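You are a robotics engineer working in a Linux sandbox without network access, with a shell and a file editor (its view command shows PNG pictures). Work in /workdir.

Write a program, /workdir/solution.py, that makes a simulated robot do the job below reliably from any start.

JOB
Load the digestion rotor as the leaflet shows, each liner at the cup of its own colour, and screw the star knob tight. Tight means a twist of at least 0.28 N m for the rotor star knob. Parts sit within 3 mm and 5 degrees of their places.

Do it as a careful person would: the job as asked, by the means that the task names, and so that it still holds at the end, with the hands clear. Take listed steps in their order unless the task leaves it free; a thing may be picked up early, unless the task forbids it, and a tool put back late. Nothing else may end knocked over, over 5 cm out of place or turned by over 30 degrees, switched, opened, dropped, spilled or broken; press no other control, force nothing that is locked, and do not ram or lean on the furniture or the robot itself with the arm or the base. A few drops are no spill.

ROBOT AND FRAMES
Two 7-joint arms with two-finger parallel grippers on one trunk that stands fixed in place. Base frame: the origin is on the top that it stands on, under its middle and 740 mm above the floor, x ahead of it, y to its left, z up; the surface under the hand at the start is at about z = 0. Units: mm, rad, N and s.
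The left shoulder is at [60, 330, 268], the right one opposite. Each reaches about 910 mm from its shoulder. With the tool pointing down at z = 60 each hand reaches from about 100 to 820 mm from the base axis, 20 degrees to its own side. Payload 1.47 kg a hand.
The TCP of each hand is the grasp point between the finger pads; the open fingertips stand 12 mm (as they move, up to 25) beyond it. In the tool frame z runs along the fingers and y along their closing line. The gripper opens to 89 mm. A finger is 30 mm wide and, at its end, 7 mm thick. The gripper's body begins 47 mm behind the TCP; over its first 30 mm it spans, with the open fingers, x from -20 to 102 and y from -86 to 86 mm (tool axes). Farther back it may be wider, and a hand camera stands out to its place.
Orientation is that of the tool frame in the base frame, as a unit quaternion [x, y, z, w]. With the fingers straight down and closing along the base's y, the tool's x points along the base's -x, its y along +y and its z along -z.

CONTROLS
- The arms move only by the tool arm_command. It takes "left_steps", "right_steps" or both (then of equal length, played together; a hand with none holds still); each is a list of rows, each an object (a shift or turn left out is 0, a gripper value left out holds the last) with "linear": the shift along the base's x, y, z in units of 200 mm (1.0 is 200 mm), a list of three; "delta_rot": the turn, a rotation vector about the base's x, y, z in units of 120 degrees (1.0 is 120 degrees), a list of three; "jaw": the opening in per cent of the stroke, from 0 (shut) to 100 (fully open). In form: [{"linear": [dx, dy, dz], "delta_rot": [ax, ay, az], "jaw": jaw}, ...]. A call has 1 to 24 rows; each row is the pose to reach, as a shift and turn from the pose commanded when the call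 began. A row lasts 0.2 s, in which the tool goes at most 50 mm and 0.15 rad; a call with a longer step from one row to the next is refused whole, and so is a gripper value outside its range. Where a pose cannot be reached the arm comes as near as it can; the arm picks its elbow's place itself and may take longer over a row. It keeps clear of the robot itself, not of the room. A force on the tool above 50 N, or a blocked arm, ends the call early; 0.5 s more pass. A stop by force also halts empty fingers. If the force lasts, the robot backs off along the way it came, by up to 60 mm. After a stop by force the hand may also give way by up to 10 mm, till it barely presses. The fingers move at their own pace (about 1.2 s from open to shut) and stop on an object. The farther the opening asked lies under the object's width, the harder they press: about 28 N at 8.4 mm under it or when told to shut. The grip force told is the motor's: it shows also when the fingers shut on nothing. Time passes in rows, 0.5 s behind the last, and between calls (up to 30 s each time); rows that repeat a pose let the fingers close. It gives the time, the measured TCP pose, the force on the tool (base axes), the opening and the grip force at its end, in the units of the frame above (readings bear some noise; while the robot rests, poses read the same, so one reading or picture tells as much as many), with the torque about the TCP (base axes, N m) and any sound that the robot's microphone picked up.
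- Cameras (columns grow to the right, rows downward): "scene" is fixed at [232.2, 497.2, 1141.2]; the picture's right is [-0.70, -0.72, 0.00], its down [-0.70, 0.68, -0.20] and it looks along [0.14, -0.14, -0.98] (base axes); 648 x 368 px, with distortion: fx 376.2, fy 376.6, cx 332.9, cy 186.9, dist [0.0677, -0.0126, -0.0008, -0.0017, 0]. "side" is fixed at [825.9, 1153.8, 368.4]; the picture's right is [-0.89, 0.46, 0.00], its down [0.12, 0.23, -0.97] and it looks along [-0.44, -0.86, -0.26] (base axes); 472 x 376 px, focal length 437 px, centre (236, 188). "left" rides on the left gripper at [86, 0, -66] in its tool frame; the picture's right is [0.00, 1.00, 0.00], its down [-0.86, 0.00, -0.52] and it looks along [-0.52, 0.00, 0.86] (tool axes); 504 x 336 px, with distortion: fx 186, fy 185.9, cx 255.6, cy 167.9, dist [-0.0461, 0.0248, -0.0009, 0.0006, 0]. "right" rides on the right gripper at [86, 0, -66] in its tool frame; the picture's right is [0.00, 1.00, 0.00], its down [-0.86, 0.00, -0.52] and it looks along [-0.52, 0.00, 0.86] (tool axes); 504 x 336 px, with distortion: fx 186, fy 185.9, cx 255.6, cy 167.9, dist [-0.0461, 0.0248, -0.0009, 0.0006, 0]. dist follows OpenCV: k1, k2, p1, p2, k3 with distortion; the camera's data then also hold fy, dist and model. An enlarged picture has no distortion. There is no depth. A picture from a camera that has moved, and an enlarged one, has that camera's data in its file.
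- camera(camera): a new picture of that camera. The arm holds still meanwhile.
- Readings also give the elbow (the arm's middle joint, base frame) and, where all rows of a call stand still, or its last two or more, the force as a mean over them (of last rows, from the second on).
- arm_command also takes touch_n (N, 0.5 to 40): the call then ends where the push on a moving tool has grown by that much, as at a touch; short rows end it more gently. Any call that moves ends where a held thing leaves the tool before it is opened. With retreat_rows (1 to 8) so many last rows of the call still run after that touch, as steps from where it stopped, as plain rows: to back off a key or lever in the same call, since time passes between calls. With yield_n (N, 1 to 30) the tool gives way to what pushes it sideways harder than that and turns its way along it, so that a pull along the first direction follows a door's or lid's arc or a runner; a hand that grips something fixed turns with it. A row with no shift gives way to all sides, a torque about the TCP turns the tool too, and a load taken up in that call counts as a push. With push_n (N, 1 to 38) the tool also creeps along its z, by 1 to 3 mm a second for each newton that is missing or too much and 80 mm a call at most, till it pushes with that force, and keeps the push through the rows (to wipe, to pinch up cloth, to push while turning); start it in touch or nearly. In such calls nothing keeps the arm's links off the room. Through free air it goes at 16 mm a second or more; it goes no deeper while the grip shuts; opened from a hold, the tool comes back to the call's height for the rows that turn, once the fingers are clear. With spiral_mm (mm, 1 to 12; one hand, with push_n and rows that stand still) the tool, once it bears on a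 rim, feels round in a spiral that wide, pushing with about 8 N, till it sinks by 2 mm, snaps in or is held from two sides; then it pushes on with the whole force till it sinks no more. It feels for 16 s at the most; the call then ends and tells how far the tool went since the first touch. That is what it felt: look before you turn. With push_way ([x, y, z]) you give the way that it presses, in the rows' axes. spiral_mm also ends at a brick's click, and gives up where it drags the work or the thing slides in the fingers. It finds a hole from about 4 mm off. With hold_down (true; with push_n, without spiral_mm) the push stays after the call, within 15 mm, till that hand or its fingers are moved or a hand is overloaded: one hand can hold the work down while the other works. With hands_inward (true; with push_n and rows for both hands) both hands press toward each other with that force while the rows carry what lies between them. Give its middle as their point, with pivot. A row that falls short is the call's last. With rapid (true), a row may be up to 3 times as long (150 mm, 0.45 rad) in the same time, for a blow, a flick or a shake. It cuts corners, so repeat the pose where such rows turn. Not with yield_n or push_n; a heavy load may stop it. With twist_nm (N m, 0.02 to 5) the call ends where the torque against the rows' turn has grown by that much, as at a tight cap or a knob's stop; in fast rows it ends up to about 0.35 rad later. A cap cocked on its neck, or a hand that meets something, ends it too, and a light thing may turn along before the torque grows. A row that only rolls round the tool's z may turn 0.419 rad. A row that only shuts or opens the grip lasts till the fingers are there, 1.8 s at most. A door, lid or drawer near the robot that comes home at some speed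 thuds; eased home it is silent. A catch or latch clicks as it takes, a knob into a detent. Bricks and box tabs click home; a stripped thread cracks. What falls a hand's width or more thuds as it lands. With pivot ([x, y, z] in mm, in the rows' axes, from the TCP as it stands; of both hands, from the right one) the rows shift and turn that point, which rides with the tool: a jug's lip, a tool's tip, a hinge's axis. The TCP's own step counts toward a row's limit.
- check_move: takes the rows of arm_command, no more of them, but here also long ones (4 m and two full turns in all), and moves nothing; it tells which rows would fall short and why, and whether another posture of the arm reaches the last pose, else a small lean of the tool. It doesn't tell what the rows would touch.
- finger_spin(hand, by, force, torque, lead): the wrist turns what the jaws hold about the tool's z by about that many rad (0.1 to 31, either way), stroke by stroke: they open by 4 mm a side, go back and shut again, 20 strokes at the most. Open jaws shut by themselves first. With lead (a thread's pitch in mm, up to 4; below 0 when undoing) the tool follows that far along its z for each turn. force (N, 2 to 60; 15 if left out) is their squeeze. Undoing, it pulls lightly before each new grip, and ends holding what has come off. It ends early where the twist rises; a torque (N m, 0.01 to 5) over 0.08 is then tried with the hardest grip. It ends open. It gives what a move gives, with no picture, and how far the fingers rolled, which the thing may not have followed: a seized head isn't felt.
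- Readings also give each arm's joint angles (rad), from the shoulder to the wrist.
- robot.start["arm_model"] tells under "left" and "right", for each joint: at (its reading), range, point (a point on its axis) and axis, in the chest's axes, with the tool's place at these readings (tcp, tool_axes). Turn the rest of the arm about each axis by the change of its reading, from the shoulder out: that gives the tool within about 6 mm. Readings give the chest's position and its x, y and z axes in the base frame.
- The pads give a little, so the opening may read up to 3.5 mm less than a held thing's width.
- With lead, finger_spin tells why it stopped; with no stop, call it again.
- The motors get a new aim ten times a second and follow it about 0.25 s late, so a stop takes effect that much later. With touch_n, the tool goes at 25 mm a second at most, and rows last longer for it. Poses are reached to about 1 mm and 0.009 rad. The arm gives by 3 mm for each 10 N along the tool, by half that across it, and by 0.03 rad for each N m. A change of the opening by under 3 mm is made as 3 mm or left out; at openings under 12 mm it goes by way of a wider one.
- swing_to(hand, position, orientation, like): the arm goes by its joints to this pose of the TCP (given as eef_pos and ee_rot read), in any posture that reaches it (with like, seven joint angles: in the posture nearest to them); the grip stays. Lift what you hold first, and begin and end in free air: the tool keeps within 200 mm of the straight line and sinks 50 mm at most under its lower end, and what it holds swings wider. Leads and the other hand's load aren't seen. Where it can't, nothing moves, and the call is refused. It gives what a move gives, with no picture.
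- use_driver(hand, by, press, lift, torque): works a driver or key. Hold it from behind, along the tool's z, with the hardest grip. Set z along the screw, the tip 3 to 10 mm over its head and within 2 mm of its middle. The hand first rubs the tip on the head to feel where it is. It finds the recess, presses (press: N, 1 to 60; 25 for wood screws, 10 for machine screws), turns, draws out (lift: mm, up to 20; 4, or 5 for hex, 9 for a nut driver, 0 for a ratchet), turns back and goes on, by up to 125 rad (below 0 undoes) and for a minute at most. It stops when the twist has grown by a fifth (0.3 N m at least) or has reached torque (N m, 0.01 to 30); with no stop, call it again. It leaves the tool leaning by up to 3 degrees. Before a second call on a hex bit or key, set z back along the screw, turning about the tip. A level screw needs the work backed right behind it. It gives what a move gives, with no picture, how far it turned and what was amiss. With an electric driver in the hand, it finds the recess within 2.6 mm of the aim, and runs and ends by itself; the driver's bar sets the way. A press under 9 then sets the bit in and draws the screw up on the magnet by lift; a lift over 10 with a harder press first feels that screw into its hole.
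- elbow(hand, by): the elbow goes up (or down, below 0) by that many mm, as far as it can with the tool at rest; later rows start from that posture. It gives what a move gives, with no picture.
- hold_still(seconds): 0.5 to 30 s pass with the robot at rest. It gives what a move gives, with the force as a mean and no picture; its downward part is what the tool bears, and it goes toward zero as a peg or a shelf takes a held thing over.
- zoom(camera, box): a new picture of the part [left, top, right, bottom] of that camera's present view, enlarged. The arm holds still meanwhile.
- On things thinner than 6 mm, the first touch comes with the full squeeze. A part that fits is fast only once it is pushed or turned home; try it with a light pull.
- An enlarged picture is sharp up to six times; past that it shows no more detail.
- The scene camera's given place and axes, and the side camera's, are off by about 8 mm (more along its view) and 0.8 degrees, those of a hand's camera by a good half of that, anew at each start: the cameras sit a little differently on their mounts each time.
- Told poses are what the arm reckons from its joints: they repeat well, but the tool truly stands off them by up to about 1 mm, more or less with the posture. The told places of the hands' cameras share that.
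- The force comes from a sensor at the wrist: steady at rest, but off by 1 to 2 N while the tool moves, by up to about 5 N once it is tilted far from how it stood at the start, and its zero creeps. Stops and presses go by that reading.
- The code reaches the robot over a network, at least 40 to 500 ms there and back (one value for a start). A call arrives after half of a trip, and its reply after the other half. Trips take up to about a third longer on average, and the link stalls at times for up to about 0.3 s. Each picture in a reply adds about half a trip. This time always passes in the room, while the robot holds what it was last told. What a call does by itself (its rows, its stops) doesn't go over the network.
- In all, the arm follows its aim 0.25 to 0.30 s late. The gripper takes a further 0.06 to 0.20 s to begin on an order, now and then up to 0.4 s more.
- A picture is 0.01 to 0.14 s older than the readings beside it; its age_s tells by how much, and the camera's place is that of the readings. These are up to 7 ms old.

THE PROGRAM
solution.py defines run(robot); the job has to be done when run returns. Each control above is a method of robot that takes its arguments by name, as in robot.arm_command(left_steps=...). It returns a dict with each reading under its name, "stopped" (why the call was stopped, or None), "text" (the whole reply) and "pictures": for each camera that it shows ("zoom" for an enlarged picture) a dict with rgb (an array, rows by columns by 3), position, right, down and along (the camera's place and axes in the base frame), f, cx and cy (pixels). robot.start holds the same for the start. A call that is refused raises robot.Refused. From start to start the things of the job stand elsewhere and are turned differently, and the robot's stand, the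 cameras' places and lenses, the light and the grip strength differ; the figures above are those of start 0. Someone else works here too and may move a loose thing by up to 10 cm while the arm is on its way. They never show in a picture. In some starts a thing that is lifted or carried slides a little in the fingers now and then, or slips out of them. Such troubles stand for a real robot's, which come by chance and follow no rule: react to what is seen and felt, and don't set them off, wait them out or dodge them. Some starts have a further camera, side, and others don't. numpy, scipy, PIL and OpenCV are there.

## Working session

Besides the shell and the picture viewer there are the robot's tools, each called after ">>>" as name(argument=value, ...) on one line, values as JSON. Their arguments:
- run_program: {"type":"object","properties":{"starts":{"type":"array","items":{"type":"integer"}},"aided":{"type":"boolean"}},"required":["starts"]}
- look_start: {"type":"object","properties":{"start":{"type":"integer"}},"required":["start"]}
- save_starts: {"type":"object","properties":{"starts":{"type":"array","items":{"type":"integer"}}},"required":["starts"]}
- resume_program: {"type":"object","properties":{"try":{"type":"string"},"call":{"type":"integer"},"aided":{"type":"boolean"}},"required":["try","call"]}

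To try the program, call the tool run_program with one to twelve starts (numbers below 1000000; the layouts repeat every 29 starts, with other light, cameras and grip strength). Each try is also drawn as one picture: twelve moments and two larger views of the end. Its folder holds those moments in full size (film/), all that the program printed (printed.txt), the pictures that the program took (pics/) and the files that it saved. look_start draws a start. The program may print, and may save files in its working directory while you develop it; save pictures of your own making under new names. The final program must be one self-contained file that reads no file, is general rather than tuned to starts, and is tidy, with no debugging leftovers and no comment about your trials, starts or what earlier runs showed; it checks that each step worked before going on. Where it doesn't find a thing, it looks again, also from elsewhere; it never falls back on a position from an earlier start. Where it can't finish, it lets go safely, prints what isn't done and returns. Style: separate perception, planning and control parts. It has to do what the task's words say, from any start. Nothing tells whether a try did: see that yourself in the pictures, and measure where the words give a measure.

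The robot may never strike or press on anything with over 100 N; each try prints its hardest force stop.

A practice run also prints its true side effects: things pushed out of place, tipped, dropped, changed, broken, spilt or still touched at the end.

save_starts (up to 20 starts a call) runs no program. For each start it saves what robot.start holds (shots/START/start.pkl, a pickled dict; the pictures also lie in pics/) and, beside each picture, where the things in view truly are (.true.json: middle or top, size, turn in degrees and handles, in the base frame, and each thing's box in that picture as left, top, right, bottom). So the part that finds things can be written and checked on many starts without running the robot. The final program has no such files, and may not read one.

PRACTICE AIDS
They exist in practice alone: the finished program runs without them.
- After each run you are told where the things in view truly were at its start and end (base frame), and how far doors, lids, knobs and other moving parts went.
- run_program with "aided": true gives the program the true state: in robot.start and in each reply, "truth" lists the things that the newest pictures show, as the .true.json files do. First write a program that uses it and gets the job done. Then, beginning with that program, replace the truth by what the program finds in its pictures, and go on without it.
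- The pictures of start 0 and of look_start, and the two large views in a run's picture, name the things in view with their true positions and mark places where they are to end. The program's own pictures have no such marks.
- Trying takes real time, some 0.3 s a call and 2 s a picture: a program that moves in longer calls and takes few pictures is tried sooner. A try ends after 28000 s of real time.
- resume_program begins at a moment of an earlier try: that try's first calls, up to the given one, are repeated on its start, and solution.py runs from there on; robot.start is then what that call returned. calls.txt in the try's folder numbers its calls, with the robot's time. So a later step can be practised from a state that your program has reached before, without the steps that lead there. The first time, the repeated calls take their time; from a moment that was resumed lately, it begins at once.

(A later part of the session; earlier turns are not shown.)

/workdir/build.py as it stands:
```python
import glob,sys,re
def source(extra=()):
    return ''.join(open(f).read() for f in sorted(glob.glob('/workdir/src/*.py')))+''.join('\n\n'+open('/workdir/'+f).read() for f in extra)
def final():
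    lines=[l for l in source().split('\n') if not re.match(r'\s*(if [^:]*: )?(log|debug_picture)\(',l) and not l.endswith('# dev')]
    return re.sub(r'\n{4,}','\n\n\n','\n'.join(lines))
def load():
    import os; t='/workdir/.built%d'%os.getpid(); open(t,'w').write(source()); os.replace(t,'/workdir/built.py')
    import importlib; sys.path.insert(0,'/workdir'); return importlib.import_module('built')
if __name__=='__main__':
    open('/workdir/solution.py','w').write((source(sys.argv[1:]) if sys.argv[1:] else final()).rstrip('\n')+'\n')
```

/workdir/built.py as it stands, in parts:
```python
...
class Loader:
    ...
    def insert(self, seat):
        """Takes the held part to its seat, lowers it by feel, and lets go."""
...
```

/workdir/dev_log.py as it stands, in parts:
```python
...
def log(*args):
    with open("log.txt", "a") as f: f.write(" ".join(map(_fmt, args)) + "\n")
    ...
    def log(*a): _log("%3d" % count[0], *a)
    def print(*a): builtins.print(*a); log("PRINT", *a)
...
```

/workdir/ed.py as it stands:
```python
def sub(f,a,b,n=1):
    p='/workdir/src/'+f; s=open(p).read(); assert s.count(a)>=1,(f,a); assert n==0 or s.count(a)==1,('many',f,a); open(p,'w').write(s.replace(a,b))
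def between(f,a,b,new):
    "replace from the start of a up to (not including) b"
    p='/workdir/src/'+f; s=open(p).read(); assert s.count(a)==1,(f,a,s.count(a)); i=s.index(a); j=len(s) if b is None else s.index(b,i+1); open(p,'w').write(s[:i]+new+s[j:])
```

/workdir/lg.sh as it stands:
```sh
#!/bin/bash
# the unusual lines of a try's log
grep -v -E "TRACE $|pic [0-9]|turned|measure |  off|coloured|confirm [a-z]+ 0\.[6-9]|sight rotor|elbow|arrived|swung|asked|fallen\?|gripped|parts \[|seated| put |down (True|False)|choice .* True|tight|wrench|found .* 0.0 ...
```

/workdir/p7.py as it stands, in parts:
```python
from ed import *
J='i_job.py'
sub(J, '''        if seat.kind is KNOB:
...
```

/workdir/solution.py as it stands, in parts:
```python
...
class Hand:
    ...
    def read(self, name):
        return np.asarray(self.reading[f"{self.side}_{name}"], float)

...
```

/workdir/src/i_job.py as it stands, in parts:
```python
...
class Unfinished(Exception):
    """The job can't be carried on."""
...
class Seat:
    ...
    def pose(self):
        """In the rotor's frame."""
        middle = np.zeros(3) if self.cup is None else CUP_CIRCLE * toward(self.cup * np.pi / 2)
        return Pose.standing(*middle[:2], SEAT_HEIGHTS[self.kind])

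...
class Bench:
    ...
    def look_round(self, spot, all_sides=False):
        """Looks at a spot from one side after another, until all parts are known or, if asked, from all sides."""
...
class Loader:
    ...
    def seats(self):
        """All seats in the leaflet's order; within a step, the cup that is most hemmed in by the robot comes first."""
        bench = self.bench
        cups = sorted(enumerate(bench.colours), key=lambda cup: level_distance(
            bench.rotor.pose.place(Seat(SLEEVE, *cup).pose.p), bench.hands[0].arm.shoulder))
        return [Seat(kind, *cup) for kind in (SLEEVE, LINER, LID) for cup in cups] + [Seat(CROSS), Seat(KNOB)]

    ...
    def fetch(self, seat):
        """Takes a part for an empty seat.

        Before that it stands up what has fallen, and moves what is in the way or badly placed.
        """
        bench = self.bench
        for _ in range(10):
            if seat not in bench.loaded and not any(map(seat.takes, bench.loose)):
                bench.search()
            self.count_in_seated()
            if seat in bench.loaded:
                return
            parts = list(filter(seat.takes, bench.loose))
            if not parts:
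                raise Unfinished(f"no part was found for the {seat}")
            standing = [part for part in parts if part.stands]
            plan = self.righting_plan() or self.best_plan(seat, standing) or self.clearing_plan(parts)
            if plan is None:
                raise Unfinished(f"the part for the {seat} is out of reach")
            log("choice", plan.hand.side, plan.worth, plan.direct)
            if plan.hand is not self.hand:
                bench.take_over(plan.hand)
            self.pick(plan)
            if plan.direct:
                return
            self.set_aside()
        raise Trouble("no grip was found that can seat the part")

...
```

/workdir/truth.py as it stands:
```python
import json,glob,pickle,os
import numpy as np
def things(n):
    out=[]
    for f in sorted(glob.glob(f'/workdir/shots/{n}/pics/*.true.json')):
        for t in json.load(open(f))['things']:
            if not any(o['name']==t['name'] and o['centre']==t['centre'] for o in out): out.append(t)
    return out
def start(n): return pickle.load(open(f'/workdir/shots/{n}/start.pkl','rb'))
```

>>> run_program(starts=[153,2014,2017,2044,166,167,168,169,170,171,172,173])

```text
start 153: the program ran to its end; ended at 879 s after 493 calls; force stops 0; side effects: none; picture: runs/052_start153/film.png
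truly, at the start (base frame, mm): digestion rotor middle [348.0, 206.0, 84.0], turned -131.0 degrees; pressure sleeve middle [118.0, 213.0, 42.0], turned -32.0 degrees; red banded liner middle [194.0, -61.0, 52.0], turned -132.0 degrees; liner lid middle [665.0, 344.0, 14.0], turned -56.0 degrees; pressure sleeve middle [557.0, 395.0, 42.0], turned -90.0 degrees; yellow banded liner middle [232.0, 129.0, 52.0], turned -71.0 degrees; liner lid middle [324.0, 31.0, 14.0], turned -73.0 degrees; pressure sleeve middle [401.0, 413.0, 42.0], turned -140.0 degrees; green banded liner middle [247.0, 20.0, 52.0], turned 179.0 degrees; liner lid middle [56.0, 157.0, 14.0], turned -169.0 degrees; pressure sleeve middle [409.0, 62.0, 42.0], turned -27.0 degrees; blue banded liner middle [135.0, 83.0, 52.0], turned -71.0 degrees; liner lid middle [313.0, -44.0, 14.0], turned -142.0 degrees; rotor clamping cross middle [738.0, 529.0, 15.0], turned -93.0 degrees; rotor star knob middle [45.0, -79.0, 11.0], turned 40.0 degrees; leaflet middle [553.0, 2.0, 133.0], turned -133.0 degrees
truly, at the end (base frame, mm): digestion rotor middle [348.0, 206.0, 84.0], turned -131.0 degrees; pressure sleeve middle [404.0, 210.0, 56.0], turned 11.0 degrees; red banded liner middle [345.0, 262.0, 66.0], turned 4.0 degrees; liner lid middle [293.0, 202.0, 124.0], turned -152.0 degrees; pressure sleeve middle [345.0, 262.0, 56.0], turned -7.0 degrees; yellow banded liner middle [292.0, 202.0, 66.0], turned -167.0 degrees; liner lid middle [345.0, 262.0, 124.0], turned 8.0 degrees; pressure sleeve middle [352.0, 150.0, 56.0], turned 154.0 degrees; green banded liner middle [352.0, 150.0, 66.0], turned -179.0 degrees; liner lid middle [404.0, 210.0, 124.0], turned -122.0 degrees; pressure sleeve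 middle [292.0, 202.0, 56.0], turned 177.0 degrees; blue banded liner middle [404.0, 211.0, 66.0], turned -19.0 degrees; liner lid middle [353.0, 151.0, 124.0], turned -98.0 degrees; rotor clamping cross middle [349.0, 206.0, 138.0], turned 139.0 degrees; rotor star knob middle [348.0, 206.0, 164.0], turned 84.0 degrees
sleeve at the yellow cup: a move was stopped: stopped in row 5 (left hand): the held thing left the tool; the commanded pose is now the measured one
The rotor is loaded and the knob tightened to 0.46 N m.
real 554 s, cpu 39 s, calls 493

start 2014: the program ran to its end; ended at 734 s after 473 calls; force stops 0; side effects: none; picture: runs/052_start2014/film.png
truly, at the start (base frame, mm): digestion rotor middle [184.0, 174.0, 84.0], turned -47.0 degrees; pressure sleeve middle [436.0, 273.0, 42.0], turned -38.0 degrees; red banded liner middle [231.0, -88.0, 52.0], turned -71.0 degrees; liner lid middle [347.0, 413.0, 14.0], turned -135.0 degrees; pressure sleeve middle [334.0, 248.0, 42.0], turned -47.0 degrees; yellow banded liner middle [157.0, -48.0, 52.0], turned -114.0 degrees; liner lid middle [386.0, 98.0, 14.0], turned 175.0 degrees; pressure sleeve middle [372.0, 319.0, 42.0], turned -129.0 degrees; green banded liner middle [308.0, -9.0, 52.0], turned 38.0 degrees; liner lid middle [168.0, -135.0, 14.0], turned -97.0 degrees; pressure sleeve middle [584.0, 238.0, 42.0], turned -116.0 degrees; blue banded liner middle [85.0, 39.0, 52.0], turned 34.0 degrees; liner lid middle [242.0, 10.0, 14.0], turned -77.0 degrees; rotor clamping cross middle [554.0, 485.0, 15.0], turned -64.0 degrees; rotor star knob middle [97.0, -104.0, 11.0], turned 11.0 degrees; leaflet middle [500.0, -44.0, 133.0], turned -133.0 degrees
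truly, at the end (base frame, mm): digestion rotor middle [184.0, 174.0, 84.0], turned -47.0 degrees; pressure sleeve middle [239.0, 172.0, 56.0], turned -60.0 degrees; red banded liner middle [128.0, 176.0, 66.0], turned -176.0 degrees; liner lid middle [240.0, 171.0, 124.0], turned 173.0 degrees; pressure sleeve middle [186.0, 230.0, 56.0], turned 26.0 degrees; yellow banded liner middle [182.0, 118.0, 66.0], turned -97.0 degrees; liner lid middle [182.0, 117.0, 124.0], turned 143.0 degrees; pressure sleeve middle [128.0, 176.0, 56.0], turned 30.0 degrees; green banded liner middle [239.0, 172.0, 66.0], turned 68.0 degrees; liner lid middle [128.0, 176.0, 124.0], turned -158.0 degrees; pressure sleeve middle [182.0, 118.0, 56.0], turned -159.0 degrees; blue banded liner middle [186.0, 230.0, 66.0], turned -107.0 degrees; liner lid middle [186.0, 230.0, 124.0], turned -6.0 degrees; rotor clamping cross middle [184.0, 173.0, 138.0], turned -137.0 degrees; rotor star knob middle [184.0, 174.0, 164.0], turned 24.0 degrees
cross: the part is no longer where it was
The rotor is loaded and the knob tightened to 0.50 N m.
real 525 s, cpu 55 s, calls 473

start 2017: the program ran to its end; ended at 735 s after 461 calls; force stops 0; side effects: none; picture: runs/052_start2017/film.png
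truly, at the start (base frame, mm): digestion rotor middle [341.0, 211.0, 84.0], turned -137.0 degrees; pressure sleeve middle [693.0, 246.0, 42.0], turned -31.0 degrees; red banded liner middle [245.0, -77.0, 52.0], turned 136.0 degrees; liner lid middle [398.0, 334.0, 14.0], turned -139.0 degrees; pressure sleeve middle [574.0, 246.0, 42.0], turned 144.0 degrees; yellow banded liner middle [100.0, 171.0, 52.0], turned -64.0 degrees; liner lid middle [603.0, 356.0, 14.0], turned -76.0 degrees; pressure sleeve middle [633.0, 431.0, 42.0], turned 99.0 degrees; green banded liner middle [370.0, 42.0, 52.0], turned -135.0 degrees; liner lid middle [221.0, 356.0, 14.0], turned -173.0 degrees; pressure sleeve middle [263.0, 434.0, 42.0], turned 97.0 degrees; blue banded liner middle [228.0, 100.0, 52.0], turned -117.0 degrees; liner lid middle [297.0, -17.0, 14.0], turned 28.0 degrees; rotor clamping cross middle [497.0, 562.0, 15.0], turned 86.0 degrees; rotor star knob middle [132.0, -91.0, 11.0], turned -158.0 degrees; leaflet middle [531.0, -16.0, 133.0], turned -134.0 degrees
truly, at the end (base frame, mm): digestion rotor middle [341.0, 211.0, 84.0], turned -137.0 degrees; pressure sleeve middle [343.0, 267.0, 56.0], turned -13.0 degrees; red banded liner middle [343.0, 267.0, 66.0], turned 175.0 degrees; liner lid middle [339.0, 155.0, 124.0], turned 160.0 degrees; pressure sleeve middle [285.0, 213.0, 56.0], turned 10.0 degrees; yellow banded liner middle [285.0, 213.0, 66.0], turned -146.0 degrees; liner lid middle [285.0, 213.0, 124.0], turned -178.0 degrees; pressure sleeve middle [397.0, 209.0, 56.0], turned 77.0 degrees; green banded liner middle [340.0, 155.0, 66.0], turned -147.0 degrees; liner lid middle [398.0, 209.0, 124.0], turned 156.0 degrees; pressure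 sleeve middle [339.0, 155.0, 56.0], turned -25.0 degrees; blue banded liner middle [397.0, 209.0, 66.0], turned -77.0 degrees; liner lid middle [343.0, 267.0, 124.0], turned 116.0 degrees; rotor clamping cross middle [341.0, 211.0, 138.0], turned 43.0 degrees; rotor star knob middle [341.0, 211.0, 164.0], turned -128.0 degrees
lid at the green cup: the part is no longer where it was
The rotor is loaded and the knob tightened to 0.47 N m.
real 493 s, cpu 34 s, calls 461

start 2044: the program ran to its end; ended at 754 s after 457 calls; force stops 0; side effects: none; picture: runs/052_start2044/film.png
truly, at the start (base frame, mm): digestion rotor middle [355.0, -229.0, 84.0], turned -51.0 degrees; pressure sleeve middle [59.0, -202.0, 42.0], turned 25.0 degrees; red banded liner middle [707.0, -241.0, 52.0], turned -88.0 degrees; liner lid middle [433.0, -92.0, 14.0], turned -166.0 degrees; pressure sleeve middle [281.0, -65.0, 42.0], turned 150.0 degrees; yellow banded liner middle [470.0, -328.0, 52.0], turned -174.0 degrees; liner lid middle [246.0, -374.0, 14.0], turned -35.0 degrees; pressure sleeve middle [234.0, -141.0, 42.0], turned 5.0 degrees; green banded liner middle [540.0, -242.0, 52.0], turned -41.0 degrees; liner lid middle [632.0, -292.0, 14.0], turned -59.0 degrees; pressure sleeve middle [177.0, -38.0, 42.0], turned -112.0 degrees; blue banded liner middle [554.0, -372.0, 52.0], turned -147.0 degrees; liner lid middle [402.0, -405.0, 14.0], turned 143.0 degrees; rotor clamping cross middle [162.0, 133.0, 15.0], turned 85.0 degrees; rotor star knob middle [698.0, -458.0, 11.0], turned -10.0 degrees; leaflet middle [564.0, 0.0, 133.0], turned -44.0 degrees
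truly, at the end (base frame, mm): digestion rotor middle [355.0, -229.0, 84.0], turned -52.0 degrees; pressure sleeve middle [411.0, -235.0, 56.0], turned -42.0 degrees; red banded liner middle [300.0, -223.0, 66.0], turned 8.0 degrees; liner lid middle [349.0, -285.0, 124.0], turned 138.0 degrees; pressure sleeve middle [361.0, -174.0, 56.0], turned 154.0 degrees; yellow banded liner middle [348.0, -285.0, 66.0], turned 118.0 degrees; liner lid middle [411.0, -235.0, 124.0], turned -2.0 degrees; pressure sleeve middle [348.0, -285.0, 56.0], turned -102.0 degrees; green banded liner middle [411.0, -235.0, 66.0], turned -35.0 degrees; liner lid middle [299.0, -223.0, 124.0], turned 35.0 degrees; pressure sleeve middle [299.0, -223.0, 56.0], turned -48.0 degrees; blue banded liner middle [361.0, -174.0, 66.0], turned -95.0 degrees; liner lid middle [362.0, -174.0, 124.0], turned -173.0 degrees; rotor clamping cross middle [356.0, -229.0, 138.0], turned -52.0 degrees; rotor star knob middle [355.0, -229.0, 164.0], turned 42.0 degrees
The rotor is loaded and the knob tightened to 0.46 N m.
real 513 s, cpu 40 s, calls 457

start 166: the program ran to its end; ended at 705 s after 450 calls; force stops 0; side effects: none; picture: runs/052_start166/film.png
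truly, at the start (base frame, mm): digestion rotor middle [330.0, -172.0, 84.0], turned -137.0 degrees; pressure sleeve middle [268.0, -365.0, 42.0], turned 110.0 degrees; red banded liner middle [557.0, -205.0, 52.0], turned 84.0 degrees; liner lid middle [294.0, 73.0, 14.0], turned 134.0 degrees; pressure sleeve middle [480.0, -125.0, 42.0], turned -70.0 degrees; yellow banded liner middle [455.0, -345.0, 52.0], turned -6.0 degrees; liner lid middle [197.0, -105.0, 14.0], turned -37.0 degrees; pressure sleeve middle [48.0, -183.0, 42.0], turned -171.0 degrees; green banded liner middle [496.0, -234.0, 52.0], turned -159.0 degrees; liner lid middle [393.0, -423.0, 14.0], turned 82.0 degrees; pressure sleeve middle [196.0, -313.0, 42.0], turned -135.0 degrees; blue banded liner middle [546.0, -466.0, 52.0], turned 145.0 degrees; liner lid middle [349.0, -475.0, 14.0], turned 99.0 degrees; rotor clamping cross middle [170.0, 108.0, 15.0], turned 49.0 degrees; rotor star knob middle [609.0, -366.0, 11.0], turned -107.0 degrees; leaflet middle [591.0, -32.0, 133.0], turned -45.0 degrees
truly, at the end (base frame, mm): digestion rotor middle [330.0, -172.0, 84.0], turned -137.0 degrees; pressure sleeve middle [329.0, -228.0, 56.0], turned 68.0 degrees; red banded liner middle [332.0, -116.0, 66.0], turned 124.0 degrees; liner lid middle [332.0, -116.0, 124.0], turned 112.0 degrees; pressure sleeve middle [275.0, -170.0, 56.0], turned 89.0 degrees; yellow banded liner middle [275.0, -170.0, 66.0], turned 144.0 degrees; liner lid middle [275.0, -170.0, 124.0], turned 1.0 degrees; pressure sleeve middle [331.0, -116.0, 56.0], turned 158.0 degrees; green banded liner middle [329.0, -228.0, 66.0], turned 128.0 degrees; liner lid middle [387.0, -173.0, 124.0], turned 120.0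 degrees; pressure sleeve middle [387.0, -174.0, 56.0], turned -127.0 degrees; blue banded liner middle [387.0, -174.0, 66.0], turned -178.0 degrees; liner lid middle [329.0, -228.0, 124.0], turned 118.0 degrees; rotor clamping cross middle [331.0, -171.0, 138.0], turned 43.0 degrees; rotor star knob middle [330.0, -172.0, 164.0], turned -67.0 degrees
The rotor is loaded and the knob tightened to 0.45 N m.
real 472 s, cpu 31 s, calls 450

start 167: the program ran to its end; ended at 717 s after 473 calls; force stops 0; side effects: none; picture: runs/052_start167/film.png
truly, at the start (base frame, mm): digestion rotor middle [302.0, 165.0, 84.0], turned -130.0 degrees; pressure sleeve middle [502.0, 366.0, 42.0], turned -24.0 degrees; red banded liner middle [112.0, -46.0, 52.0], turned 135.0 degrees; liner lid middle [638.0, 314.0, 14.0], turned 20.0 degrees; pressure sleeve middle [404.0, 59.0, 42.0], turned -46.0 degrees; yellow banded liner middle [131.0, 136.0, 52.0], turned 179.0 degrees; liner lid middle [381.0, 388.0, 14.0], turned 87.0 degrees; pressure sleeve middle [289.0, 459.0, 42.0], turned -160.0 degrees; green banded liner middle [210.0, -20.0, 52.0], turned 154.0 degrees; liner lid middle [347.0, 10.0, 14.0], turned -16.0 degrees; pressure sleeve middle [394.0, 292.0, 42.0], turned -116.0 degrees; blue banded liner middle [49.0, 115.0, 52.0], turned -179.0 degrees; liner lid middle [217.0, 298.0, 14.0], turned 103.0 degrees; rotor clamping cross middle [601.0, 457.0, 15.0], turned -27.0 degrees; rotor star knob middle [163.0, -95.0, 11.0], turned -150.0 degrees; leaflet middle [500.0, -54.0, 133.0], turned -135.0 degrees
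truly, at the end (base frame, mm): digestion rotor middle [303.0, 165.0, 84.0], turned -130.0 degrees; pressure sleeve middle [298.0, 220.0, 56.0], turned 59.0 degrees; red banded liner middle [299.0, 219.0, 66.0], turned -94.0 degrees; liner lid middle [247.0, 161.0, 124.0], turned -76.0 degrees; pressure sleeve middle [247.0, 161.0, 56.0], turned 158.0 degrees; yellow banded liner middle [247.0, 161.0, 66.0], turned 115.0 degrees; liner lid middle [308.0, 109.0, 124.0], turned 35.0 degrees; pressure sleeve middle [308.0, 109.0, 56.0], turned 116.0 degrees; green banded liner middle [308.0, 109.0, 66.0], turned 157.0 degrees; liner lid middle [298.0, 220.0, 124.0], turned 89.0 degrees; pressure sleeve middle [358.0, 170.0, 56.0], turned -141.0 degrees; blue banded liner middle [359.0, 170.0, 66.0], turned -108.0 degrees; liner lid middle [359.0, 170.0, 124.0], turned 79.0 degrees; rotor clamping cross middle [303.0, 165.0, 138.0], turned -40.0 degrees; rotor star knob middle [303.0, 165.0, 164.0], turned -63.0 degrees
lid at the blue cup: the part is no longer where it was
The rotor is loaded and the knob tightened to 0.48 N m.
real 506 s, cpu 35 s, calls 473

start 168: the program ran to its end; ended at 704 s after 442 calls; force stops 0; side effects: none; picture: runs/052_start168/film.png
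truly, at the start (base frame, mm): digestion rotor middle [339.0, 198.0, 84.0], turned -135.0 degrees; pressure sleeve middle [256.0, 494.0, 42.0], turned -125.0 degrees; red banded liner middle [256.0, -88.0, 52.0], turned -51.0 degrees; liner lid middle [463.0, 385.0, 14.0], turned 34.0 degrees; pressure sleeve middle [567.0, 301.0, 42.0], turned 121.0 degrees; yellow banded liner middle [158.0, 127.0, 52.0], turned 168.0 degrees; liner lid middle [162.0, 278.0, 14.0], turned -41.0 degrees; pressure sleeve middle [643.0, 441.0, 42.0], turned -62.0 degrees; green banded liner middle [258.0, 14.0, 52.0], turned 144.0 degrees; liner lid middle [376.0, 413.0, 14.0], turned -23.0 degrees; pressure sleeve middle [492.0, 163.0, 42.0], turned 169.0 degrees; blue banded liner middle [68.0, 57.0, 52.0], turned 61.0 degrees; liner lid middle [392.0, 57.0, 14.0], turned -126.0 degrees; rotor clamping cross middle [522.0, 561.0, 15.0], turned 47.0 degrees; rotor star knob middle [146.0, -37.0, 11.0], turned -127.0 degrees; leaflet middle [560.0, -1.0, 133.0], turned -134.0 degrees
truly, at the end (base frame, mm): digestion rotor middle [339.0, 198.0, 84.0], turned -135.0 degrees; pressure sleeve middle [283.0, 198.0, 56.0], turned 46.0 degrees; red banded liner middle [339.0, 253.0, 66.0], turned 58.0 degrees; liner lid middle [339.0, 141.0, 124.0], turned -16.0 degrees; pressure sleeve middle [339.0, 253.0, 56.0], turned -148.0 degrees; yellow banded liner middle [282.0, 198.0, 66.0], turned 80.0 degrees; liner lid middle [395.0, 197.0, 124.0], turned -51.0 degrees; pressure sleeve middle [395.0, 197.0, 56.0], turned -82.0 degrees; green banded liner middle [339.0, 141.0, 66.0], turned 147.0 degrees; liner lid middle [339.0, 253.0, 124.0], turned -3.0 degrees; pressure sleeve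 middle [339.0, 142.0, 56.0], turned 79.0 degrees; blue banded liner middle [395.0, 197.0, 66.0], turned 158.0 degrees; liner lid middle [283.0, 197.0, 124.0], turned 144.0 degrees; rotor clamping cross middle [340.0, 198.0, 138.0], turned -45.0 degrees; rotor star knob middle [339.0, 198.0, 164.0], turned -63.0 degrees
The rotor is loaded and the knob tightened to 0.45 N m.
real 480 s, cpu 33 s, calls 442

start 169: the program ran to its end; ended at 747 s after 479 calls; force stops 0; side effects: none; picture: runs/052_start169/film.png
truly, at the start (base frame, mm): digestion rotor middle [301.0, 229.0, 84.0], turned -135.0 degrees; pressure sleeve middle [600.0, 281.0, 42.0], turned 31.0 degrees; red banded liner middle [250.0, -113.0, 52.0], turned -49.0 degrees; liner lid middle [522.0, 612.0, 14.0], turned -144.0 degrees; pressure sleeve middle [516.0, 364.0, 42.0], turned 11.0 degrees; yellow banded liner middle [175.0, 152.0, 52.0], turned 137.0 degrees; liner lid middle [422.0, 291.0, 14.0], turned -41.0 degrees; pressure sleeve middle [547.0, 199.0, 42.0], turned -76.0 degrees; green banded liner middle [365.0, 88.0, 52.0], turned 123.0 degrees; liner lid middle [264.0, 21.0, 14.0], turned 101.0 degrees; pressure sleeve middle [449.0, 152.0, 42.0], turned -124.0 degrees; blue banded liner middle [202.0, -15.0, 52.0], turned 138.0 degrees; liner lid middle [130.0, 247.0, 14.0], turned -117.0 degrees; rotor clamping cross middle [770.0, 377.0, 15.0], turned -95.0 degrees; rotor star knob middle [126.0, -98.0, 11.0], turned 156.0 degrees; leaflet middle [550.0, -19.0, 133.0], turned -136.0 degrees
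truly, at the end (base frame, mm): digestion rotor middle [301.0, 229.0, 84.0], turned -135.0 degrees; pressure sleeve middle [244.0, 229.0, 56.0], turned -133.0 degrees; red banded liner middle [302.0, 285.0, 66.0], turned 135.0 degrees; liner lid middle [245.0, 228.0, 124.0], turned 66.0 degrees; pressure sleeve middle [301.0, 173.0, 56.0], turned -84.0 degrees; yellow banded liner middle [245.0, 228.0, 66.0], turned 48.0 degrees; liner lid middle [301.0, 173.0, 124.0], turned -91.0 degrees; pressure sleeve middle [358.0, 229.0, 56.0], turned -86.0 degrees; green banded liner middle [301.0, 173.0, 66.0], turned 113.0 degrees; liner lid middle [302.0, 285.0, 124.0], turned -165.0 degrees; pressure sleeve middle [302.0, 285.0, 56.0], turned -14.0 degrees; blue banded liner middle [358.0, 230.0, 66.0], turned -164.0 degrees; liner lid middle [358.0, 229.0, 124.0], turned -76.0 degrees; rotor clamping cross middle [302.0, 229.0, 138.0], turned -45.0 degrees; rotor star knob middle [301.0, 229.0, 164.0], turned -136.0 degrees
cross: the part is no longer where it was
The rotor is loaded and the knob tightened to 0.47 N m.
real 543 s, cpu 51 s, calls 479

start 170: the program ran to its end; ended at 766 s after 462 calls; force stops 0; side effects: none; picture: runs/052_start170/film.png
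truly, at the start (base frame, mm): digestion rotor middle [365.0, 160.0, 84.0], turned 127.0 degrees; pressure sleeve middle [342.0, 377.0, 42.0], turned -62.0 degrees; red banded liner middle [341.0, -144.0, 52.0], turned 20.0 degrees; liner lid middle [689.0, 361.0, 14.0], turned 139.0 degrees; pressure sleeve middle [426.0, 494.0, 42.0], turned -92.0 degrees; yellow banded liner middle [281.0, 40.0, 52.0], turned 148.0 degrees; liner lid middle [286.0, 291.0, 14.0], turned -121.0 degrees; pressure sleeve middle [523.0, 250.0, 42.0], turned -79.0 degrees; green banded liner middle [297.0, -28.0, 52.0], turned -84.0 degrees; liner lid middle [203.0, 112.0, 14.0], turned -121.0 degrees; pressure sleeve middle [447.0, 295.0, 42.0], turned 105.0 degrees; blue banded liner middle [91.0, 163.0, 52.0], turned -121.0 degrees; liner lid middle [156.0, 48.0, 14.0], turned 158.0 degrees; rotor clamping cross middle [552.0, 559.0, 15.0], turned -153.0 degrees; rotor star knob middle [227.0, -136.0, 11.0], turned -41.0 degrees; leaflet middle [556.0, 23.0, 133.0], turned -132.0 degrees
truly, at the end (base frame, mm): digestion rotor middle [365.0, 160.0, 84.0], turned 127.0 degrees; pressure sleeve middle [421.0, 152.0, 56.0], turned -90.0 degrees; red banded liner middle [421.0, 152.0, 66.0], turned 133.0 degrees; liner lid middle [374.0, 215.0, 124.0], turned 161.0 degrees; pressure sleeve middle [358.0, 105.0, 56.0], turned 140.0 degrees; yellow banded liner middle [373.0, 215.0, 66.0], turned -105.0 degrees; liner lid middle [421.0, 152.0, 124.0], turned -128.0 degrees; pressure sleeve middle [309.0, 168.0, 56.0], turned 144.0 degrees; green banded liner middle [310.0, 168.0, 66.0], turned 173.0 degrees; liner lid middle [310.0, 168.0, 124.0], turned -168.0 degrees; pressure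 sleeve middle [374.0, 215.0, 56.0], turned 177.0 degrees; blue banded liner middle [358.0, 105.0, 66.0], turned -122.0 degrees; liner lid middle [357.0, 105.0, 124.0], turned -170.0 degrees; rotor clamping cross middle [365.0, 160.0, 138.0], turned 126.0 degrees; rotor star knob middle [365.0, 160.0, 164.0], turned 20.0 degrees
cross: the part is no longer where it was
The rotor is loaded and the knob tightened to 0.46 N m.
real 512 s, cpu 39 s, calls 462

start 171: the program ran to its end; ended at 860 s after 465 calls; force stops 0; side effects: none; picture: runs/052_start171/film.png
truly, at the start (base frame, mm): digestion rotor middle [347.0, 205.0, 84.0], turned -138.0 degrees; pressure sleeve middle [417.0, 359.0, 42.0], turned 106.0 degrees; red banded liner middle [281.0, 8.0, 52.0], turned 160.0 degrees; liner lid middle [417.0, 61.0, 14.0], turned -7.0 degrees; pressure sleeve middle [606.0, 304.0, 42.0], turned 138.0 degrees; yellow banded liner middle [226.0, 106.0, 52.0], turned -30.0 degrees; liner lid middle [374.0, 572.0, 14.0], turned 148.0 degrees; pressure sleeve middle [482.0, 466.0, 42.0], turned -90.0 degrees; green banded liner middle [328.0, -35.0, 52.0], turned -136.0 degrees; liner lid middle [499.0, 272.0, 14.0], turned -93.0 degrees; pressure sleeve middle [183.0, 338.0, 42.0], turned 82.0 degrees; blue banded liner middle [144.0, 52.0, 52.0], turned 30.0 degrees; liner lid middle [129.0, -21.0, 14.0], turned 157.0 degrees; rotor clamping cross middle [618.0, 451.0, 15.0], turned 46.0 degrees; rotor star knob middle [65.0, -58.0, 11.0], turned -27.0 degrees; leaflet middle [544.0, -19.0, 133.0], turned -134.0 degrees
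truly, at the end (base frame, mm): digestion rotor middle [347.0, 205.0, 84.0], turned -138.0 degrees; pressure sleeve middle [344.0, 149.0, 56.0], turned 22.0 degrees; red banded liner middle [350.0, 262.0, 66.0], turned -83.0 degrees; liner lid middle [403.0, 202.0, 124.0], turned -30.0 degrees; pressure sleeve middle [350.0, 262.0, 56.0], turned -136.0 degrees; yellow banded liner middle [290.0, 208.0, 66.0], turned -124.0 degrees; liner lid middle [344.0, 149.0, 124.0], turned 64.0 degrees; pressure sleeve middle [290.0, 208.0, 56.0], turned 110.0 degrees; green banded liner middle [343.0, 149.0, 66.0], turned -142.0 degrees; liner lid middle [351.0, 262.0, 124.0], turned -73.0 degrees; pressure sleeve middle [403.0, 201.0, 56.0], turned 60.0 degrees; blue banded liner middle [403.0, 201.0, 66.0], turned 85.0 degrees; liner lid middle [290.0, 208.0, 124.0], turned 64.0 degrees; rotor clamping cross middle [347.0, 205.0, 138.0], turned 42.0 degrees; rotor star knob middle [347.0, 205.0, 164.0], turned 45.0 degrees
The rotor is loaded and the knob tightened to 0.45 N m.
real 545 s, cpu 35 s, calls 465

start 172: the program ran to its end; ended at 807 s after 447 calls; force stops 0; side effects: none; picture: runs/052_start172/film.png
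truly, at the start (base frame, mm): digestion rotor middle [258.0, 253.0, 84.0], turned -42.0 degrees; pressure sleeve middle [475.0, 236.0, 42.0], turned -29.0 degrees; red banded liner middle [205.0, -140.0, 52.0], turned -137.0 degrees; liner lid middle [282.0, 81.0, 14.0], turned -112.0 degrees; pressure sleeve middle [451.0, 405.0, 42.0], turned 83.0 degrees; yellow banded liner middle [180.0, 106.0, 52.0], turned 103.0 degrees; liner lid middle [367.0, 159.0, 14.0], turned -73.0 degrees; pressure sleeve middle [587.0, 252.0, 42.0], turned -141.0 degrees; green banded liner middle [314.0, 14.0, 52.0], turned -71.0 degrees; liner lid middle [458.0, 311.0, 14.0], turned 124.0 degrees; pressure sleeve middle [611.0, 354.0, 42.0], turned -98.0 degrees; blue banded liner middle [62.0, 128.0, 52.0], turned 32.0 degrees; liner lid middle [445.0, 144.0, 14.0], turned -45.0 degrees; rotor clamping cross middle [554.0, 476.0, 15.0], turned 56.0 degrees; rotor star knob middle [207.0, -59.0, 11.0], turned 123.0 degrees; leaflet middle [550.0, -21.0, 133.0], turned -136.0 degrees
truly, at the end (base frame, mm): digestion rotor middle [258.0, 253.0, 84.0], turned -42.0 degrees; pressure sleeve middle [261.0, 196.0, 56.0], turned -65.0 degrees; red banded liner middle [203.0, 250.0, 66.0], turned 146.0 degrees; liner lid middle [262.0, 196.0, 124.0], turned -99.0 degrees; pressure sleeve middle [255.0, 309.0, 56.0], turned 126.0 degrees; yellow banded liner middle [261.0, 196.0, 66.0], turned 104.0 degrees; liner lid middle [203.0, 250.0, 124.0], turned -140.0 degrees; pressure sleeve middle [314.0, 256.0, 56.0], turned -129.0 degrees; green banded liner middle [314.0, 256.0, 66.0], turned -36.0 degrees; liner lid middle [256.0, 309.0, 124.0], turned 157.0 degrees; pressure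 sleeve middle [203.0, 250.0, 56.0], turned -144.0 degrees; blue banded liner middle [255.0, 309.0, 66.0], turned -173.0 degrees; liner lid middle [314.0, 255.0, 124.0], turned -32.0 degrees; rotor clamping cross middle [259.0, 253.0, 138.0], turned 48.0 degrees; rotor star knob middle [258.0, 253.0, 164.0], turned -143.0 degrees
The rotor is loaded and the knob tightened to 0.45 N m.
real 544 s, cpu 48 s, calls 447

start 173: the program ran to its end; ended at 966 s after 531 calls; force stops 0; side effects: none; picture: runs/052_start173/film.png
truly, at the start (base frame, mm): digestion rotor middle [320.0, 174.0, 84.0], turned -133.0 degrees; pressure sleeve middle [633.0, 272.0, 42.0], turned 23.0 degrees; red banded liner middle [314.0, -170.0, 52.0], turned -180.0 degrees; liner lid middle [424.0, 506.0, 14.0], turned -124.0 degrees; pressure sleeve middle [756.0, 370.0, 42.0], turned -79.0 degrees; yellow banded liner middle [271.0, 30.0, 52.0], turned 149.0 degrees; liner lid middle [507.0, 144.0, 14.0], turned -133.0 degrees; pressure sleeve middle [403.0, 399.0, 42.0], turned 42.0 degrees; green banded liner middle [309.0, -44.0, 52.0], turned -79.0 degrees; liner lid middle [320.0, 402.0, 14.0], turned -43.0 degrees; pressure sleeve middle [529.0, 325.0, 42.0], turned -169.0 degrees; blue banded liner middle [106.0, 97.0, 52.0], turned -79.0 degrees; liner lid middle [183.0, 289.0, 14.0], turned 115.0 degrees; rotor clamping cross middle [616.0, 570.0, 15.0], turned -138.0 degrees; rotor star knob middle [206.0, -122.0, 11.0], turned 117.0 degrees; leaflet middle [577.0, 12.0, 133.0], turned -135.0 degrees
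truly, at the end (base frame, mm): digestion rotor middle [320.0, 173.0, 84.0], turned -133.0 degrees; pressure sleeve middle [319.0, 230.0, 56.0], turned 146.0 degrees; red banded liner middle [319.0, 229.0, 66.0], turned -178.0 degrees; liner lid middle [265.0, 172.0, 124.0], turned 88.0 degrees; pressure sleeve middle [376.0, 174.0, 56.0], turned 141.0 degrees; yellow banded liner middle [265.0, 172.0, 66.0], turned 57.0 degrees; liner lid middle [319.0, 229.0, 124.0], turned -101.0 degrees; pressure sleeve middle [265.0, 172.0, 56.0], turned -117.0 degrees; green banded liner middle [321.0, 118.0, 66.0], turned -80.0 degrees; liner lid middle [321.0, 118.0, 124.0], turned -102.0 degrees; pressure sleeve middle [321.0, 118.0, 56.0], turned -17.0 degrees; blue banded liner middle [377.0, 175.0, 66.0], turned -26.0 degrees; liner lid middle [377.0, 174.0, 124.0], turned 86.0 degrees; rotor clamping cross middle [321.0, 173.0, 138.0], turned 136.0 degrees; rotor star knob middle [320.0, 173.0, 164.0], turned 152.0 degrees
sleeve at the red cup: a move was stopped: stopped in row 9 (left hand): the held thing left the tool; the commanded pose is now the measured one
sleeve at the red cup: a move was stopped: stopped in row 6 (left hand): the held thing left the tool; the commanded pose is now the measured one
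The rotor is loaded and the knob tightened to 0.48 N m.
real 591 s, cpu 51 s, calls 531
```

```bash
cd /workdir && cmp <(python3 -c "import build;print(build.source(['dev_log.py']).rstrip('\n'))") solution.py && echo "solution.py = dev build"; for s in 2014 2017 167 169 170; do echo "== $s"; ./lg.sh runs/052_start$s 150 | grep -v -E "calibration|knob off|twisted"; done
```

```text
solution.py = dev build
== 2014
328 confirm cross 0.14 [-1.8   2.77  0.02] 0.82
328 PRINT cross: the part is no longer where it was
331 gone cross [553.78 484.56   0.  ] 0.13
332 found cross [520.18 426.35  14.64] 0.00 0.90 None True True 
== 2017
279 confirm lid 0.03 [ 3.5 -4.5  0. ] 1.00
279 PRINT lid at the green cup: the part is no longer where it was
282 gone lid [398.16 335.1    0.  ] 0.04
283 found lid [397.54 407.63  13.91] 0.00 0.89 None True True 
== 167
304 confirm lid 0.05 [-1.5 -0.5  0. ] 1.00
304 PRINT lid at the blue cup: the part is no longer where it was
307 gone lid [217.72 298.71   0.  ] 0.09
308 found lid [170.88 324.05  13.88] 0.00 0.89 None True True 
317 confirm lid 0.59 [-0.67 -0.05 -0.38] 0.98
== 169
322 confirm lid 0.58 [-0.59  0.11 -0.51] 0.99
327 held 0.58 shift [ 0.44  0.21 -0.32] turn [-0.06 -0.01 -0.  ] gap 17.60
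343 confirm cross 0.15 [ 0.53 -1.21  0.04] 0.99
343 PRINT cross: the part is no longer where it was
346 gone cross [770.99 376.66   0.  ] 0.26
347 found cross [846.04 366.77  14.44] 0.00 0.89 None True True 
== 170
 61 gone knob [520.11 489.56  -0.01] 0.32
131 found knob [ 227.55 -136.76   10.45] 0.00 0.92 None True True 
319 confirm cross 0.02 [ 0.3  -2.26  0.1 ] 0.81
319 PRINT cross: the part is no longer where it was
322 gone cross [551.47 558.91   0.  ] 0.05
323 found cross [631.23 548.81  14.42] 0.00 0.88 None True True 
```

```bash
cd /workdir && for s in 153 173 2044 166 168 171 172; do echo "== $s"; ./lg.sh runs/052_start$s 130 | grep -v -E "calibration|knob off|twisted" | head -24; done; ls runs/052_start172 | grep -v -E "^(d|h)[0-9]"
```

```text
== 153
 70 found liner [195.69 -61.08  51.54] 0.00 0.89 red True True 
 83     [call 83 arm_command] stopped in row 5 (left hand): the held thing left the tool; the commanded pose is now the measured o
 83 PRINT sleeve at the yellow cup: a move was stopped: stopped in row 5 (left hand): the held thing left the tool; the commanded 
 83 lost at [399.58 412.25 121.55] 30.00
 86 found sleeve [399.14 411.55  41.67] 0.00 0.96 None True True 
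== 173
 89     [call 89 arm_command] stopped in row 9 (left hand): the held thing left the tool; the commanded pose is now the measured o
 89 PRINT sleeve at the red cup: a move was stopped: stopped in row 9 (left hand): the held thing left the tool; the commanded pos
 89 lost at [383.06 224.1  169.15] 30.30
 92 found sleeve [442.31 227.92  41.97] 0.00 0.96 None True True 
105     [call 105 arm_command] stopped in row 6 (left hand): the held thing left the tool; the commanded pose is now the measured 
105 PRINT sleeve at the red cup: a move was stopped: stopped in row 6 (left hand): the held thing left the tool; the commanded pos
105 lost at [528.74 323.91 121.9 ] 30.30
112 found sleeve [495.03 358.25  20.  ] 90.00 0.86 None True True 0.00
115 review fallen sleeve [495.78 358.13  19.43] [ 0.75 -0.12 -0.57] 89.61 0.83
120 review fallen sleeve [495.6  357.41  19.27] [-0.18 -0.72 -0.15] 89.07 0.84
120 choice left 7.68 False
124 review fallen sleeve [494.58 357.65  18.62] [-1.01  0.24 -0.65] 89.55 0.86
124 pick sleeve None [525.28 328.99  18.29] moved [-1.01  0.24 -0.65] 0.86 [  0.01 458.37  33.39  -0.76   0.     0.52  -0.  ]
133 set down sleeve [645.28 343.44   0.  ] 0.00 [ -0.   580.66  75.25   1.22   0.01  -1.05   0.  ]
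140   down [ 1.3  -0.1  -2.02] [-0.4  0.1  0.5] [ 0.54  0.68 -0.26  1.82 -1.12  1.04  2.35]
== 2044
== 166
== 168
135 pick liner yellow [156.8 126.6   0. ] moved [-1.23  0.79  0.07] 0.75 [ -1.13 225.3   86.38   0.08   0.     0.    -0.  ]
== 171
230 pick lid None [128.9 -21.3   0. ] moved [0.02 0.32 0.  ] 0.91 [ -1.38 357.69  39.98   0.85   0.     0.     0.  ]
338 choice left -33.86 False
351 set down knob [277.74  35.6    0.  ] 0.00 [ -0.93 368.44  31.57   0.06   0.     0.34  -0.  ]
356   down [-0.16 -0.49 -0.43] [ 1.1 -1.   1. ] [ 0.78  0.28  0.15  2.29 -0.03  0.92  0.07]
== 172
calls.txt
film
film.png
log.txt
pics
printed.txt
solution.py
```

```bash
cd /workdir && grep -n -E "found (knob|cross)|gone" runs/052_start170/log.txt | cut -c1-120; grep -h -E " gone " runs/04[015]*/log.txt runs/052*/log.txt | wc -l; for d in runs/04[015]* runs/052*; do python3 - "$d" <<'E'
import sys,re,os
d=sys.argv[1]
if not os.path.exists(d+'/log.txt'): sys.exit()
n=int(d.split('start')[-1])
sys.path.insert(0,'.')
from truth import things
import numpy as np
m=n%29
if m==24: sys.exit()
T=things(m)
for l in open(d+'/log.txt'):
    if ' parts [' in l:
        for k,c,x,y in re.findall(r'\[(\w+) (\w+) \[(-?[\d.]+) (-?[\d.]+)\]\]',l):
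            e=min([np.hypot(t['centre'][0]-float(x),t['centre'][1]-float(y)) for t in T if t['name'].endswith(k)] or [-1])
            if e>8: print(d,k,x,y,round(e))
E
done
```

```text
24: 24 found knob [557.75 599.91  10.5 ] 0.00 0.29 None False True 
25: 25 found knob [520.11 489.56  10.49] 0.00 0.60 None True True 
28: 29 found cross [547.98 559.21  14.85] 0.00 0.89 None True True 
60: 61 gone knob [520.11 489.56  -0.01] 0.32
61: 62 found knob [79.87 11.85 10.49] 0.00 0.33 None True True 
62: 63 found knob [324.36  -2.5   10.51] 0.00 0.21 None True True 
138:131 found knob [ 227.55 -136.76   10.45] 0.00 0.92 None True True 
349:322 gone cross [551.47 558.91   0.  ] 0.05
350:323 found cross [631.23 548.81  14.42] 0.00 0.88 None True True 
24
runs/041_start141 cross 547.00 552.00 9
runs/052_start170 knob 520.00 490.00 691
```

```bash
cd /workdir && cat runs/04[015]*/log.txt runs/052*/log.txt | grep -E "found .*\] 0.00 .* True True" | sed 's/\[.*\]//' | awk '$5>=0.6{b=int($5*20)/20; c[$3" "b]++} END{for(k in c) print k,c[k]}' | sort | awk '{a[$1]=a[$1]" "$2":"$3} END{for(k in a) print k,a[k]}'; grep -h -B3 -A12 "fell short" runs/045_start163/log.txt | cut -c1-260 | head -40
```

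```text
cross  0.65:1 0.8:1 0.85:18 0.9:24
liner  0.6:1 0.65:1 0.7:3 0.75:7 0.8:33 0.85:94 0.9:29
lid  0.65:1 0.7:3 0.75:3 0.8:11 0.85:78 0.9:80 0.95:2
knob  0.6:1 0.65:1 0.7:1 0.75:3 0.8:2 0.85:4 0.9:25 0.95:6
sleeve  0.65:1 0.8:1 0.85:6 0.9:109 0.95:51
423   down True short 1.70 [-0.68  1.96 10.5 ] [-2.8  0.9  9.1] 41.50
424   twisted [-0.71 -0.29  9.59] [-2.   6.2  2.8]
426 TRACE 
426 PRINT knob: the hand fell short of its goal
429 knob off axis [ -0.23  -0.11 161.47]
429 measure knob 0.88 [ 0.48  0.18 -1.12] 161.36 0.47
429    pic 98
429   coloured False
429   seated knob [-0.24 -0.07  8.47] 0.00
430 knob off axis [ -0.22  -0.1  161.4 ]
430 measure knob 0.88 [ 0.01  0.01 -0.07] 161.28 0.47
430    pic 99
430   coloured False
430 wrench 4.40 161.28
433 arrived right [ 1.17  0.33 -0.24  1.53  0.08  1.29 -2.38]
438 gripped 41.50 26.0 [0.4 2.1 0. ]
```

```bash
cd /workdir && python3 - <<'E'
from ed import *
sub('i_job.py','''        bench = self.bench
        for _ in range(10):
            if seat not in bench.loaded and not any''','''        bench, looked_again = self.bench, False
        for _ in range(10):
            if seat not in bench.loaded and not any''')
sub('i_job.py','''            if plan is None:
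                raise Unfinished(f"the part for the {seat} is out of reach")
''','''            if plan is None:
                if looked_again:
                    raise Unfinished(f"the part for the {seat} is out of reach")
                bench.look_round(parts[0].pose.p, all_sides=True)
                looked_again = True
                continue
''')
E
python3 build.py && awk 'length>120' solution.py; python3 lint.py; python3 build.py dev_log.py && python3 -c "import ast;ast.parse(open('solution.py').read())" && cp -r src src_bak10 && echo built
```

```text
unused []
undefined []
built
```

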